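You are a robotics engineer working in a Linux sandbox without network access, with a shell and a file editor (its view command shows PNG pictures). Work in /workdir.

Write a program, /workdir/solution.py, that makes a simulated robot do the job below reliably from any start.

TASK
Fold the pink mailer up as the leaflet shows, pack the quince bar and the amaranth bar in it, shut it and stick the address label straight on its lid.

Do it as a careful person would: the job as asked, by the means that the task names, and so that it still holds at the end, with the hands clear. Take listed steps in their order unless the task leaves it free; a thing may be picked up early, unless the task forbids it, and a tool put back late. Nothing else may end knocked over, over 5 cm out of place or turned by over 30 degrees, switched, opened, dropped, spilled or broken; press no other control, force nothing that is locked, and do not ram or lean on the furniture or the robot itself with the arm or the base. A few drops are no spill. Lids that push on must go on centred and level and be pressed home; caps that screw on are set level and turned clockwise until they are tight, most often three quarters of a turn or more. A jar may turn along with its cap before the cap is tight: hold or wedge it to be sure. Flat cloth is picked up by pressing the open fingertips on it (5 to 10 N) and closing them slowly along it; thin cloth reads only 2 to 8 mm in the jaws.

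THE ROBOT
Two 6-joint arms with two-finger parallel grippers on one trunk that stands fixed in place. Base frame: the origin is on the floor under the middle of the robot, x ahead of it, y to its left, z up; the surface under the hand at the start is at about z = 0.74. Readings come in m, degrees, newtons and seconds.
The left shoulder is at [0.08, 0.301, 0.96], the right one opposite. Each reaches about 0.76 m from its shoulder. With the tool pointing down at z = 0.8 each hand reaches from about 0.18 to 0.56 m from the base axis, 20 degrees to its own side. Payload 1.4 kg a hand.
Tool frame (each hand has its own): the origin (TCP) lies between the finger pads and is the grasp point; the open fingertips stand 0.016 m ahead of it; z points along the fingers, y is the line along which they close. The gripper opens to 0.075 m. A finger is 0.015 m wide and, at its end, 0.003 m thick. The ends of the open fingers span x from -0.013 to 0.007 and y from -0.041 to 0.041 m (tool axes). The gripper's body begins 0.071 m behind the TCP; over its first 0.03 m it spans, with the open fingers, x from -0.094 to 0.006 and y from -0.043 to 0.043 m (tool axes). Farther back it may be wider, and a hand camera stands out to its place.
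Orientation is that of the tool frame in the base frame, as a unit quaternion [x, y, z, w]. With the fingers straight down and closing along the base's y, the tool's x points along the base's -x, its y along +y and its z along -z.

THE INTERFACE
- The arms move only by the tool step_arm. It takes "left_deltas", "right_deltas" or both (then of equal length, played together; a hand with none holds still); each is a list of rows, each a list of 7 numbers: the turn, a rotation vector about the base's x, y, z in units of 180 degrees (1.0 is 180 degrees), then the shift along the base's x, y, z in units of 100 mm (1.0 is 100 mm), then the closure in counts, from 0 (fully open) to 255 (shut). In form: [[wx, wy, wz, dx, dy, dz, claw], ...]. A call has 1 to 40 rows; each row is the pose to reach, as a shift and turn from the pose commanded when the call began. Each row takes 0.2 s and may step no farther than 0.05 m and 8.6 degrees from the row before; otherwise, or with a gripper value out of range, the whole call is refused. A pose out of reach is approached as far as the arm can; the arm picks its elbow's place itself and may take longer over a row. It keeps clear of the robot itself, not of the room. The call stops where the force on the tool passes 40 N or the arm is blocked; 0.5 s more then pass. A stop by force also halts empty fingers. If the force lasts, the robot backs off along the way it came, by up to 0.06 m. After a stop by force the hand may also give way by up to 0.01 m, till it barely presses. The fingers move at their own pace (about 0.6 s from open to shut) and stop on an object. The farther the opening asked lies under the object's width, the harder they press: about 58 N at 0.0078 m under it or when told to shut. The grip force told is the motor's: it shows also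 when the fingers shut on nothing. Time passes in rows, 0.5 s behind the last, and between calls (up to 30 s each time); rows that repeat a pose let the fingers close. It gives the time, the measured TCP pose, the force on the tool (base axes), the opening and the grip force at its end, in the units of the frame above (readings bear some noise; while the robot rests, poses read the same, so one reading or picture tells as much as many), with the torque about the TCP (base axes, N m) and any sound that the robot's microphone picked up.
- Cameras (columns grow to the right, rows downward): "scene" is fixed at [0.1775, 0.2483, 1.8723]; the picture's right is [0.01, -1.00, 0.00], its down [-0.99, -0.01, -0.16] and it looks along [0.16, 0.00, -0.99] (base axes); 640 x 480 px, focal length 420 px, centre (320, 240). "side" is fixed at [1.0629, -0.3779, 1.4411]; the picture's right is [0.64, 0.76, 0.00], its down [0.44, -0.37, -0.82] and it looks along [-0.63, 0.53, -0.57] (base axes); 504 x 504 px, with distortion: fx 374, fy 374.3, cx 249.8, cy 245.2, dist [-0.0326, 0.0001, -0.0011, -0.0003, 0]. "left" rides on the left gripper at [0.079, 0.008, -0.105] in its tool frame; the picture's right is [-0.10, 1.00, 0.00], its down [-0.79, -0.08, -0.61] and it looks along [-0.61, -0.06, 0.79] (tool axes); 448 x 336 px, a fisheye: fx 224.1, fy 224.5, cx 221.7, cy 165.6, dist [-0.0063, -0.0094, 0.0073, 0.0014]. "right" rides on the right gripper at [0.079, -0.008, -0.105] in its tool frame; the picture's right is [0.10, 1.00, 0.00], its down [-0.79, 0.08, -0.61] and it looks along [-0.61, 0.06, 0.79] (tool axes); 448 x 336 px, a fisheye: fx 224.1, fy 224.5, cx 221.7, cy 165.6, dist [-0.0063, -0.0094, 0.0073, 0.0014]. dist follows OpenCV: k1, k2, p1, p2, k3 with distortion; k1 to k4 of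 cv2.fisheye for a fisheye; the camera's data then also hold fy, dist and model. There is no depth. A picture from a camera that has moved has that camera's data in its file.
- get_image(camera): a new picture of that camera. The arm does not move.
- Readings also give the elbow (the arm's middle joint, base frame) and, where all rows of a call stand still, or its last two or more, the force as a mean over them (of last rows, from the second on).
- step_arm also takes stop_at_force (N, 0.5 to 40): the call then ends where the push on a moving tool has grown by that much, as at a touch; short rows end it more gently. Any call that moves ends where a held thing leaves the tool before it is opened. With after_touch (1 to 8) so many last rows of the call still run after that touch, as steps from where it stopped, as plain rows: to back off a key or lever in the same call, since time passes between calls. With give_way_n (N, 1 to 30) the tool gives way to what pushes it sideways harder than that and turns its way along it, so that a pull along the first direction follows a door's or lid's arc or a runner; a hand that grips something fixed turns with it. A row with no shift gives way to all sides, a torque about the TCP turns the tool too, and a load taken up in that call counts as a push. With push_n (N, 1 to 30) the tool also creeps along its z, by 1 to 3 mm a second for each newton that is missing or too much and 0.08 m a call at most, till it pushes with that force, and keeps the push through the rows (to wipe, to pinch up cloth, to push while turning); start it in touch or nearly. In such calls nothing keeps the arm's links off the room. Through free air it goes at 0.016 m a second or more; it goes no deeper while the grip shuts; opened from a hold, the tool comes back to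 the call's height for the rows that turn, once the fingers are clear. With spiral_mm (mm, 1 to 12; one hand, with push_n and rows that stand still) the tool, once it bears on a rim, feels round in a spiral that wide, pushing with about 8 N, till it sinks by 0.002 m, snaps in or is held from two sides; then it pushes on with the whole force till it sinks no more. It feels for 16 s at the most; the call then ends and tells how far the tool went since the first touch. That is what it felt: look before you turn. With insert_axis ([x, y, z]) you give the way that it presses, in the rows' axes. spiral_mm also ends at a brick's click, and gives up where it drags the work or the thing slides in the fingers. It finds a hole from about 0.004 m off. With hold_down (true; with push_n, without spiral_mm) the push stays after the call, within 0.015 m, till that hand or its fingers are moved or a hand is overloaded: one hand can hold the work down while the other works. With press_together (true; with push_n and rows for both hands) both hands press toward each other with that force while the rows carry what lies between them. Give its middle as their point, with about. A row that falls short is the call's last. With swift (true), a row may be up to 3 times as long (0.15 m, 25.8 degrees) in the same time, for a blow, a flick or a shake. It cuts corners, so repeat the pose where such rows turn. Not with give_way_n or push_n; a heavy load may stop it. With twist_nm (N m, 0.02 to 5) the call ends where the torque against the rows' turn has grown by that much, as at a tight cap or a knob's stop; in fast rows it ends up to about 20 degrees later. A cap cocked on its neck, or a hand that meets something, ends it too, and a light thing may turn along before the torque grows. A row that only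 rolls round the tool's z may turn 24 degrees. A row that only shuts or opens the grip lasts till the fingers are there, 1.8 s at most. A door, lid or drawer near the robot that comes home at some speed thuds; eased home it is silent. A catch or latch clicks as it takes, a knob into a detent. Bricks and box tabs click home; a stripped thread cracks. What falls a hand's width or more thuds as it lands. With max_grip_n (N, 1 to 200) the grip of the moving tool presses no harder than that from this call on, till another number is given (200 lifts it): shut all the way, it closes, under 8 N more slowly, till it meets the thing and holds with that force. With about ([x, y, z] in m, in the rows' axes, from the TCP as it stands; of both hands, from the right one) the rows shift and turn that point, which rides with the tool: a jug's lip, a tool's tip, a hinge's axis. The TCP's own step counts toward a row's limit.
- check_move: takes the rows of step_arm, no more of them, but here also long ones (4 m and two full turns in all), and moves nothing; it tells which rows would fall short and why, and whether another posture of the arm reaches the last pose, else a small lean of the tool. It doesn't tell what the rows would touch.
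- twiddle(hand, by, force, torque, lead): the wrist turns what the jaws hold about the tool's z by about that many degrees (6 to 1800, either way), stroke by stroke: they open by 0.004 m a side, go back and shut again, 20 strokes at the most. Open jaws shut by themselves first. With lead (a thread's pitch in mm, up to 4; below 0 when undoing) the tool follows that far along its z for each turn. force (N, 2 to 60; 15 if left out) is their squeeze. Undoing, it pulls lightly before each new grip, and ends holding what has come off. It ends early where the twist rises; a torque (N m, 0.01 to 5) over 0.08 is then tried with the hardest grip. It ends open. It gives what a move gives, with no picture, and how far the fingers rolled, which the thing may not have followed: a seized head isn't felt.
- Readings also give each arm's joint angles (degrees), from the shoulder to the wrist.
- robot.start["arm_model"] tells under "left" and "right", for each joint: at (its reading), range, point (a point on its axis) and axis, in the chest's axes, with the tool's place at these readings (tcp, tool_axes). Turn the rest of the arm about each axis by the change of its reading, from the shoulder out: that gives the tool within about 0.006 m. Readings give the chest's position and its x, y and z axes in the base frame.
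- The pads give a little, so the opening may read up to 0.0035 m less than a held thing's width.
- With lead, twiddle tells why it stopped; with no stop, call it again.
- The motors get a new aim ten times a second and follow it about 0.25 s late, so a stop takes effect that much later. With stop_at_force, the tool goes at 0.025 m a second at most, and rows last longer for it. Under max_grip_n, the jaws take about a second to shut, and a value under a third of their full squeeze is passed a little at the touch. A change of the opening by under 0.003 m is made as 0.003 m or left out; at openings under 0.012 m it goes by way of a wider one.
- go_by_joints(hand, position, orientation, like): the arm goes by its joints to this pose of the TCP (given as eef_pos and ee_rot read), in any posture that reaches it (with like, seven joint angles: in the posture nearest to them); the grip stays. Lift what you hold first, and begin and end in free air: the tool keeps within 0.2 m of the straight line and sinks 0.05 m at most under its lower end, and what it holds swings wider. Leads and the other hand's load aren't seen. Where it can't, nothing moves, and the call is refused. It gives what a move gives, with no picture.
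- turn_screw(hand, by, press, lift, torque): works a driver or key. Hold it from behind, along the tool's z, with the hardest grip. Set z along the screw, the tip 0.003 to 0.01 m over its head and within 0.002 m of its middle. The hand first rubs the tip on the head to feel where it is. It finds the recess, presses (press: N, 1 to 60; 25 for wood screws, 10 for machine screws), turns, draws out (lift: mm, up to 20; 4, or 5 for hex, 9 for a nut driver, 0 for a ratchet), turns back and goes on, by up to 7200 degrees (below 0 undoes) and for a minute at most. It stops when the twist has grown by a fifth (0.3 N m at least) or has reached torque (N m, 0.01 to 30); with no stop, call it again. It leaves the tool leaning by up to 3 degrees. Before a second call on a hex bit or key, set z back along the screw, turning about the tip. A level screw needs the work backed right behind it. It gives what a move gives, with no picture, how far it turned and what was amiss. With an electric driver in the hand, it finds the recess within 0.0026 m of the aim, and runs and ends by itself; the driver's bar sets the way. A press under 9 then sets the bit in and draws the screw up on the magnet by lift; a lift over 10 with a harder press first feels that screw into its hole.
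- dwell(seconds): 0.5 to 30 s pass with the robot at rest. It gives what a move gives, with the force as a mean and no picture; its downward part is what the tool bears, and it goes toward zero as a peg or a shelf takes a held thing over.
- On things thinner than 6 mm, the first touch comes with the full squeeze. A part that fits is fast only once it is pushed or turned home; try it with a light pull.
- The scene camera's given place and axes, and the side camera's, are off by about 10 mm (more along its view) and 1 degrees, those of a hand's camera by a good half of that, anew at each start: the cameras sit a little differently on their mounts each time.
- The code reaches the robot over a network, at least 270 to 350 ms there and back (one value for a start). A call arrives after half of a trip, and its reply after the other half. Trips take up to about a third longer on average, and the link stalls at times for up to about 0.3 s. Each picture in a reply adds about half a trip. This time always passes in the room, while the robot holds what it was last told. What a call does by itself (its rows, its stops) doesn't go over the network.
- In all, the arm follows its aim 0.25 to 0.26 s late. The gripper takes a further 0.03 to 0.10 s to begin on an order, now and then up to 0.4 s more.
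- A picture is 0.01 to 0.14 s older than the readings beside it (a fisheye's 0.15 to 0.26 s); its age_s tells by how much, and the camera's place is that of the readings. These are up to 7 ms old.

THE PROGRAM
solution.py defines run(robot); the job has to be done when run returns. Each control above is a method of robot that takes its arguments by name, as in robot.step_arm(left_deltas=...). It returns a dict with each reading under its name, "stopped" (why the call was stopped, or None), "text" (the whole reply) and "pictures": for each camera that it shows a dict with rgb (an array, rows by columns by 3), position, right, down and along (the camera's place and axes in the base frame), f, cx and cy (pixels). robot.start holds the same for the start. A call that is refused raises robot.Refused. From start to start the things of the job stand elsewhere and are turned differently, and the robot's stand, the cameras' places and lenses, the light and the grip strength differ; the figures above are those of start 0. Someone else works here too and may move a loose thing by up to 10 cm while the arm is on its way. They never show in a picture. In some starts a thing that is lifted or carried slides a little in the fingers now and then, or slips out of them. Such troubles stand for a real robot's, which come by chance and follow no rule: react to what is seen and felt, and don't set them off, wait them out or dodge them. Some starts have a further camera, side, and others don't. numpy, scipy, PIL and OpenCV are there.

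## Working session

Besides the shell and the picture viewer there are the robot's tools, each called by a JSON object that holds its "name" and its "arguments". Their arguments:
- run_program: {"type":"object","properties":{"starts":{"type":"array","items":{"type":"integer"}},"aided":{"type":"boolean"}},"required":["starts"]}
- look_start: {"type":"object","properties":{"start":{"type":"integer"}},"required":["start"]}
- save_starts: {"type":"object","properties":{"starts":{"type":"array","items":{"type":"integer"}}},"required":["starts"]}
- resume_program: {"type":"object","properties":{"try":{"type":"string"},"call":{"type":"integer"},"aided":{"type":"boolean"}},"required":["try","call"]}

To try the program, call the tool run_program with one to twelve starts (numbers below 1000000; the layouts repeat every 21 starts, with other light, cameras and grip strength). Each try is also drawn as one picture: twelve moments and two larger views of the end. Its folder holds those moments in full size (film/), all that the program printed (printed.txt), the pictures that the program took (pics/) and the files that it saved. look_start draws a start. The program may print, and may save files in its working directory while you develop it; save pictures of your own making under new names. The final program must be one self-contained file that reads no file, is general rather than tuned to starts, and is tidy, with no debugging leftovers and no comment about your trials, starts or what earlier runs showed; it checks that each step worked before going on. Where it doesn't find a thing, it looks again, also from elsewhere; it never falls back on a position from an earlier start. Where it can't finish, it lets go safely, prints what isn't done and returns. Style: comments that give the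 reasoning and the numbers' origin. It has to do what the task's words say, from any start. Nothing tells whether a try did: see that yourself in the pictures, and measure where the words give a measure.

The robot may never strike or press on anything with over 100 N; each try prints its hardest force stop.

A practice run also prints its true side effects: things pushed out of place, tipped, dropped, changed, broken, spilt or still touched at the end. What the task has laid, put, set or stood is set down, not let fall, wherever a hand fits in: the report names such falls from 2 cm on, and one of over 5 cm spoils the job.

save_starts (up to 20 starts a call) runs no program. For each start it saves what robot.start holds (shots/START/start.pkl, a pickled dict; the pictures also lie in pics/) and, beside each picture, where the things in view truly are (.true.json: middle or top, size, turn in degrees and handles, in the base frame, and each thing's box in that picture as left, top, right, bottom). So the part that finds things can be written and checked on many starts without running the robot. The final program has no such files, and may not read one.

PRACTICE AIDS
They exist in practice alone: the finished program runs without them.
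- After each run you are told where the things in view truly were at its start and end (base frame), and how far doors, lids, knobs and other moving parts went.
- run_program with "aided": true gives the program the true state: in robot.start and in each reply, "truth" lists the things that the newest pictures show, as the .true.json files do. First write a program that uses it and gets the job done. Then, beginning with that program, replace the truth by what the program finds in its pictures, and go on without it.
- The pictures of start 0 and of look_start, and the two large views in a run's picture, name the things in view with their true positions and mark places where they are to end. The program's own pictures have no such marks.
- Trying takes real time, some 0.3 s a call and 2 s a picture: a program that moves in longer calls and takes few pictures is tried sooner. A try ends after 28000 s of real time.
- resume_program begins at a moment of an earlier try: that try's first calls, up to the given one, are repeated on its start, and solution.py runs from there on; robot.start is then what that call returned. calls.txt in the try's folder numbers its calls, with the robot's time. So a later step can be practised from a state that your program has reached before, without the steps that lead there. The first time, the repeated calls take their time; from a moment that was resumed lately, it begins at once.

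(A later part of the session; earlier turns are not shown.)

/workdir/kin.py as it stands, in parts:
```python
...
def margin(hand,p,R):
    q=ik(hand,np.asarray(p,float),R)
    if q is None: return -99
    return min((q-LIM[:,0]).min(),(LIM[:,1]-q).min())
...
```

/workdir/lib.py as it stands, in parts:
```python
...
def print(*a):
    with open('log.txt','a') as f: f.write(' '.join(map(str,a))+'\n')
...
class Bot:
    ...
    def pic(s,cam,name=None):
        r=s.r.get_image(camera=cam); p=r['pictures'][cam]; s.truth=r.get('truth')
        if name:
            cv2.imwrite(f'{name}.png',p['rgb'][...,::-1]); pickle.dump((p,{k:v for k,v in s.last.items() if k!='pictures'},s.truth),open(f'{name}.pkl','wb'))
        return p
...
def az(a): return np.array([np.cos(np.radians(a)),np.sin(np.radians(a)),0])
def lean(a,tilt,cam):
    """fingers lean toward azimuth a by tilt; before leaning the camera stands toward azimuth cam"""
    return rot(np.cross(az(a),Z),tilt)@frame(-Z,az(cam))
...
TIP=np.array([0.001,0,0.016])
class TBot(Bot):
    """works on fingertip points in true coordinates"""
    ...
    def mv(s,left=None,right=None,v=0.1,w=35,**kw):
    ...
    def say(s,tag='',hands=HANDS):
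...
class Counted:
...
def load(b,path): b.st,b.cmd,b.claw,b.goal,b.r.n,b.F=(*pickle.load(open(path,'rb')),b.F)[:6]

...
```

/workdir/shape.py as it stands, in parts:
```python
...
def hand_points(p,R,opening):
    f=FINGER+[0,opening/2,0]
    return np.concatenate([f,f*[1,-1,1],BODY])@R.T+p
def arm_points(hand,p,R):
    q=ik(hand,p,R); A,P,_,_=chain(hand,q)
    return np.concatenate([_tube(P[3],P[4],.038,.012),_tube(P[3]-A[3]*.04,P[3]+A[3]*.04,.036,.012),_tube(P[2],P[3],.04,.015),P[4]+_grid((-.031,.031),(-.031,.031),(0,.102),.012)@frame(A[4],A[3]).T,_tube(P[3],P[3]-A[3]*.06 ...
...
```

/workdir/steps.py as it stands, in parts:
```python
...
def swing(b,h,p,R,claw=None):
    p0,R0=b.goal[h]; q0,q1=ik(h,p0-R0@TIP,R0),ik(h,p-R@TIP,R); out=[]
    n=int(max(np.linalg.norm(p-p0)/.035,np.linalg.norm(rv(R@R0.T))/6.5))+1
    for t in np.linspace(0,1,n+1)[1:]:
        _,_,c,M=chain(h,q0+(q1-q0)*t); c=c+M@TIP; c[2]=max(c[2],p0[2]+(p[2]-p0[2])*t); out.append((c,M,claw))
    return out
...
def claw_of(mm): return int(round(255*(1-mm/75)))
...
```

View /workdir/tmp/leaf.png

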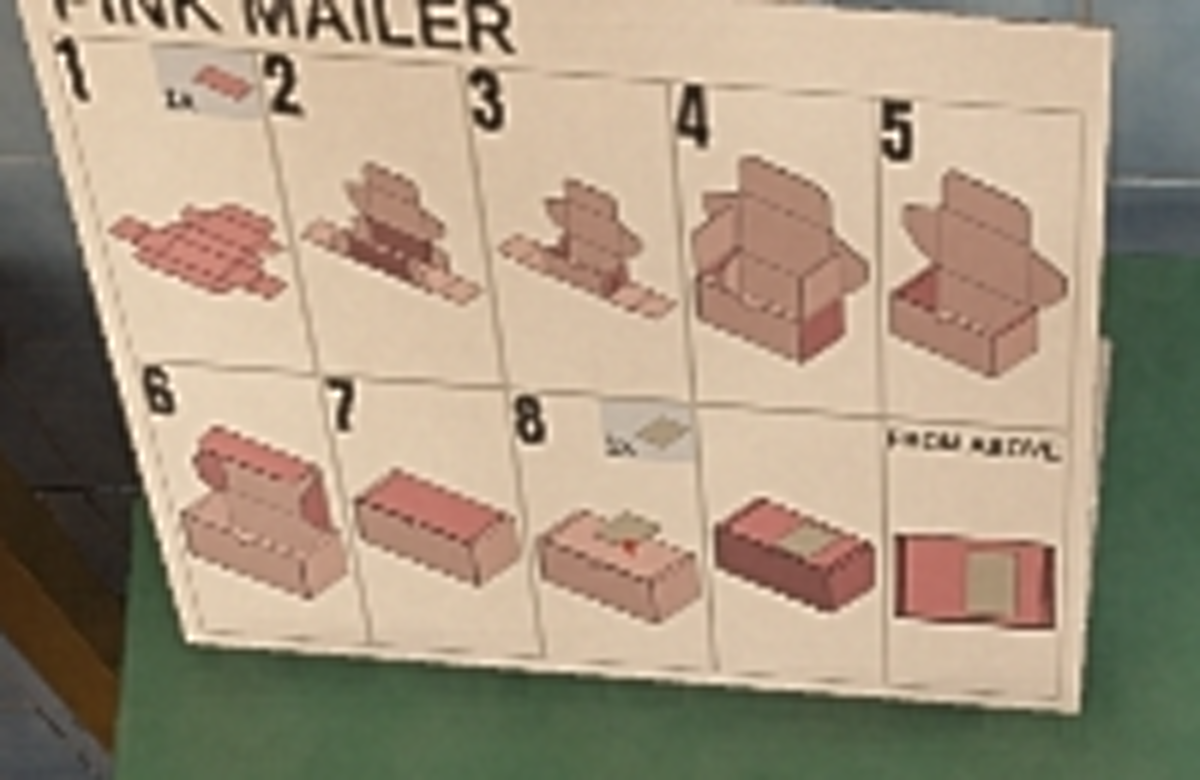

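```bash
cd /workdir; cat > tmp/t.py <<'E'
import sys; sys.path.insert(0,'/workdir')
from steps import *; import builtins,json; print=builtins.print
for c,a in (([.314,-.318,.815],-15),([.323,-.26,.815],0),([.321,-.318,.815],6)):
    for sg in (1,-1):
        out=[]
        for t in (50,60,65,70,80):
            R=lean(a,90-t,a+90*sg); p=np.array(c)-az(a)*.028-R@TIP; q=ik('right',p,R)
            C=np.concatenate([hand_points(p,R,.02),arm_points('right',p,R)]); out.append(f"{t}:m{margin('right',p,R):.0f}j{np.argmin(np.minimum(q-LIM[:,0],LIM[:,1]-q))} x{C[C[:,2]<.925,0].min():.3f}")
        print(c,sg,out)
E
python tmp/t.py; cat > solution.py <<'E'
import sys; sys.path.insert(0,'/workdir')
from steps import *
def run(robot):
    b=TBot(Counted(robot),'/workdir/cal_2.pkl'); B=b.B
    load(b,'/workdir/runs/070_start2/232.state'); c=np.array([.458,-.297,.815]); a=-33; e=az(a)
    b.pic('scene','s')
    R=lean(a,10,a-180); b.mv(right=swing(b,'right',c+Z*.05-e*.02,R,0)+[(None,)]*3,v=.2); b.pic('right','r0')
    R=lean(a,45,a-90); b.mv(right=swing(b,'right',c+Z*.02-e*.07,R,claw_of(24))+[(c-e*.052-Z*.003,),(None,),(None,)],v=.1); b.pic('right','r1'); b.say('near')
E
```

```text
[0.314, -0.318, 0.815] 1 ['50:m-5j2 x0.144', '60:m5j2 x0.159', '65:m10j2 x0.167', '70:m15j2 x0.179', '80:m25j2 x0.200']
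[0.314, -0.318, 0.815] -1 ['50:m3j2 x0.147', '60:m12j2 x0.173', '65:m16j2 x0.186', '70:m20j2 x0.197', '80:m29j2 x0.217']
[0.323, -0.26, 0.815] 1 ['50:m-3j2 x0.161', '60:m7j2 x0.185', '65:m12j2 x0.194', '70:m17j2 x0.206', '80:m27j2 x0.228']
[0.323, -0.26, 0.815] -1 ['50:m4j2 x0.161', '60:m12j2 x0.185', '65:m17j2 x0.194', '70:m21j2 x0.206', '80:m31j2 x0.228']
[0.321, -0.318, 0.815] 1 ['50:m4j2 x0.165', '60:m12j2 x0.184', '65:m17j2 x0.193', '70:m21j2 x0.205', '80:m30j2 x0.227']
[0.321, -0.318, 0.815] -1 ['50:m-4j2 x0.155', '60:m6j2 x0.175', '65:m11j2 x0.184', '70:m16j2 x0.196', '80:m26j2 x0.218']
```

{"name": "resume_program", "arguments": {"try": "070_start2", "call": 232, "aided": true}}

```text
start 2: the program ran to its end; ended at 671 s after 5 calls; force stops 0; side effects: dulces alegria was dropped, not set down; amaranth bar was let fall 7 cm into its place; picture: runs/071_start2/film.png
truly, at the start (base frame, m): pink mailer middle [0.375, -0.019, 0.741], turned -68.0 degrees; quince bar middle [0.354, 0.323, 0.75], turned 17.0 degrees; pink mailer inside top [0.378, -0.018, 0.743], turned -68.0 degrees; amaranth bar middle [0.543, 0.259, 0.749], turned -116.0 degrees; address label middle [0.458, -0.297, 0.815], turned -123.0 degrees; pink mailer front wall middle [0.296, -0.051, 0.741], turned to 0.0 degrees (shut 90.0, open 0.0); pink mailer right front ear middle [0.337, -0.15, 0.741], turned to -0.0 degrees (shut 90.0, open 0.0); pink mailer left inner wall middle [0.301, 0.163, 0.741], turned to -0.0 degrees (shut 90.0, open 0.0); pink mailer left wall top middle [0.315, 0.129, 0.741], turned to -0.0 degrees (shut 90.0, open 0.0); pink mailer right outer wall middle [0.421, -0.133, 0.741], turned to -0.0 degrees (shut 90.0, open 0.0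); pink mailer left outer wall middle [0.329, 0.094, 0.741], turned to -0.0 degrees (shut 90.0, open 0.0); pink mailer right wall top middle [0.435, -0.167, 0.741], turned to -0.0 degrees (shut 90.0, open 0.0); pink mailer left back ear middle [0.412, 0.112, 0.741], turned to 0.0 degrees (shut 90.0, open 0.0); pink mailer left front ear middle [0.256, 0.049, 0.741], turned to -0.0 degrees (shut 90.0, open 0.0); pink mailer right inner wall middle [0.448, -0.201, 0.741], turned to -0.0 degrees (shut 90.0, open 0.0); pink mailer right back ear middle [0.493, -0.088, 0.741], turned to 0.0 degrees (shut 90.0, open 0.0)
truly, at the end (base frame, m): pink mailer middle [0.411, 0.078, 0.741], turned -38.0 degrees; quince bar middle [0.403, 0.081, 0.753], turned -38.0 degrees; pink mailer inside top [0.413, 0.082, 0.743], turned -38.0 degrees; amaranth bar middle [0.512, 0.458, 0.749], turned 177.0 degrees; address label middle [0.458, -0.297, 0.815], turned -123.0 degrees; label feeder middle [0.494, -0.321, 0.777], turned -123.0 degrees; pink mailer right outer wall middle [0.481, 0.024, 0.776], turned to 89.6 degrees (shut 90.0, open 0.0); pink mailer right inner wall middle [0.475, 0.028, 0.777], turned to 96.6 degrees (shut 90.0, open 0.0); pink mailer right wall top middle [0.478, 0.026, 0.81], turned to 82.7 degrees (shut 90.0, open 0.0); pink mailer front wall middle [0.379, 0.038, 0.775], turned to 89.1 degrees (shut 90.0, open 0.0); pink mailer right lid wing middle [0.525, 0.059, 0.859], turned to -0.5 degrees (shut 90.0, open 0.0); pink mailer back wall middle [0.443, 0.119, 0.776], turned to 89.0 degrees (shut 90.0, open 0.0); pink mailer lid middle [0.445, 0.121, 0.859], turned to -1.0 degrees (shut 90.0, open 0.0); pink mailer left wall top middle [0.344, 0.131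, 0.81], turned to 82.4 degrees (shut 90.0, open 0.0); pink mailer left outer wall middle [0.341, 0.133, 0.776], turned to 89.6 degrees (shut 90.0, open 0.0); pink mailer tuck flap middle [0.446, 0.123, 0.94], turned to 0.4 degrees (shut 90.0, open 0.0)
truly, parts that move: pink mailer front wall turns from 90 (shut) to 0 (open) degrees: 0 at the start, 0 to 89.1 on the way, 89.1 at the end; pink mailer right front ear turns from 90 (shut) to 0 (open) degrees: -0 at the start, -0 to -0 on the way, -0 at the end; pink mailer left inner wall turns from 90 (shut) to 0 (open) degrees: -0 at the start, -0 to -0 on the way, -0 at the end; pink mailer left wall top turns from 90 (shut) to 0 (open) degrees: -0 at the start, -0 to 82.4 on the way, 82.4 at the end; pink mailer right outer wall turns from 90 (shut) to 0 (open) degrees: -0 at the start, -0 to 89.6 on the way, 89.6 at the end; pink mailer left outer wall turns from 90 (shut) to 0 (open) degrees: -0 at the start, -0 to 89.6 on the way, 89.6 at the end; pink mailer right wall top turns from 90 (shut) to 0 (open) degrees: -0 at the start, -0 to 82.7 on the way, 82.7 at the end; pink mailer left back ear turns from 90 (shut) to 0 (open) degrees: 0 at the start, 0 to 0 on the way, 0 at the end
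```

```bash
cd /workdir; ls; wc -l *.py; ls runs | tail -5; ls runs/071_start2; cat solution.py
```

```text
__pycache__
cal_2.pkl
calib.py
cam.py
dry.py
kin.py
lib.py
log.txt
model.py
mont.py
opt.py
pics
runs
shape.py
shots
solution.py
start0
steps.py
tmp
   75 calib.py
   21 cam.py
   49 dry.py
   64 kin.py
  189 lib.py
  109 model.py
   15 mont.py
   39 opt.py
   40 shape.py
    8 solution.py
  321 steps.py
  930 total
067_start2
068_start2
069_start2
070_start2
071_start2
237.state
calls.txt
data.pkl
film
film.png
log.txt
pics
printed.txt
r0.pkl
r0.png
r1.pkl
r1.png
s.pkl
s.png
solution.py
import sys; sys.path.insert(0,'/workdir')
from steps import *
def run(robot):
    b=TBot(Counted(robot),'/workdir/cal_2.pkl'); B=b.B
    load(b,'/workdir/runs/070_start2/232.state'); c=np.array([.458,-.297,.815]); a=-33; e=az(a)
    b.pic('scene','s')
    R=lean(a,10,a-180); b.mv(right=swing(b,'right',c+Z*.05-e*.02,R,0)+[(None,)]*3,v=.2); b.pic('right','r0')
    R=lean(a,45,a-90); b.mv(right=swing(b,'right',c+Z*.02-e*.07,R,claw_of(24))+[(c-e*.052-Z*.003,),(None,),(None,)],v=.1); b.pic('right','r1'); b.say('near')
```

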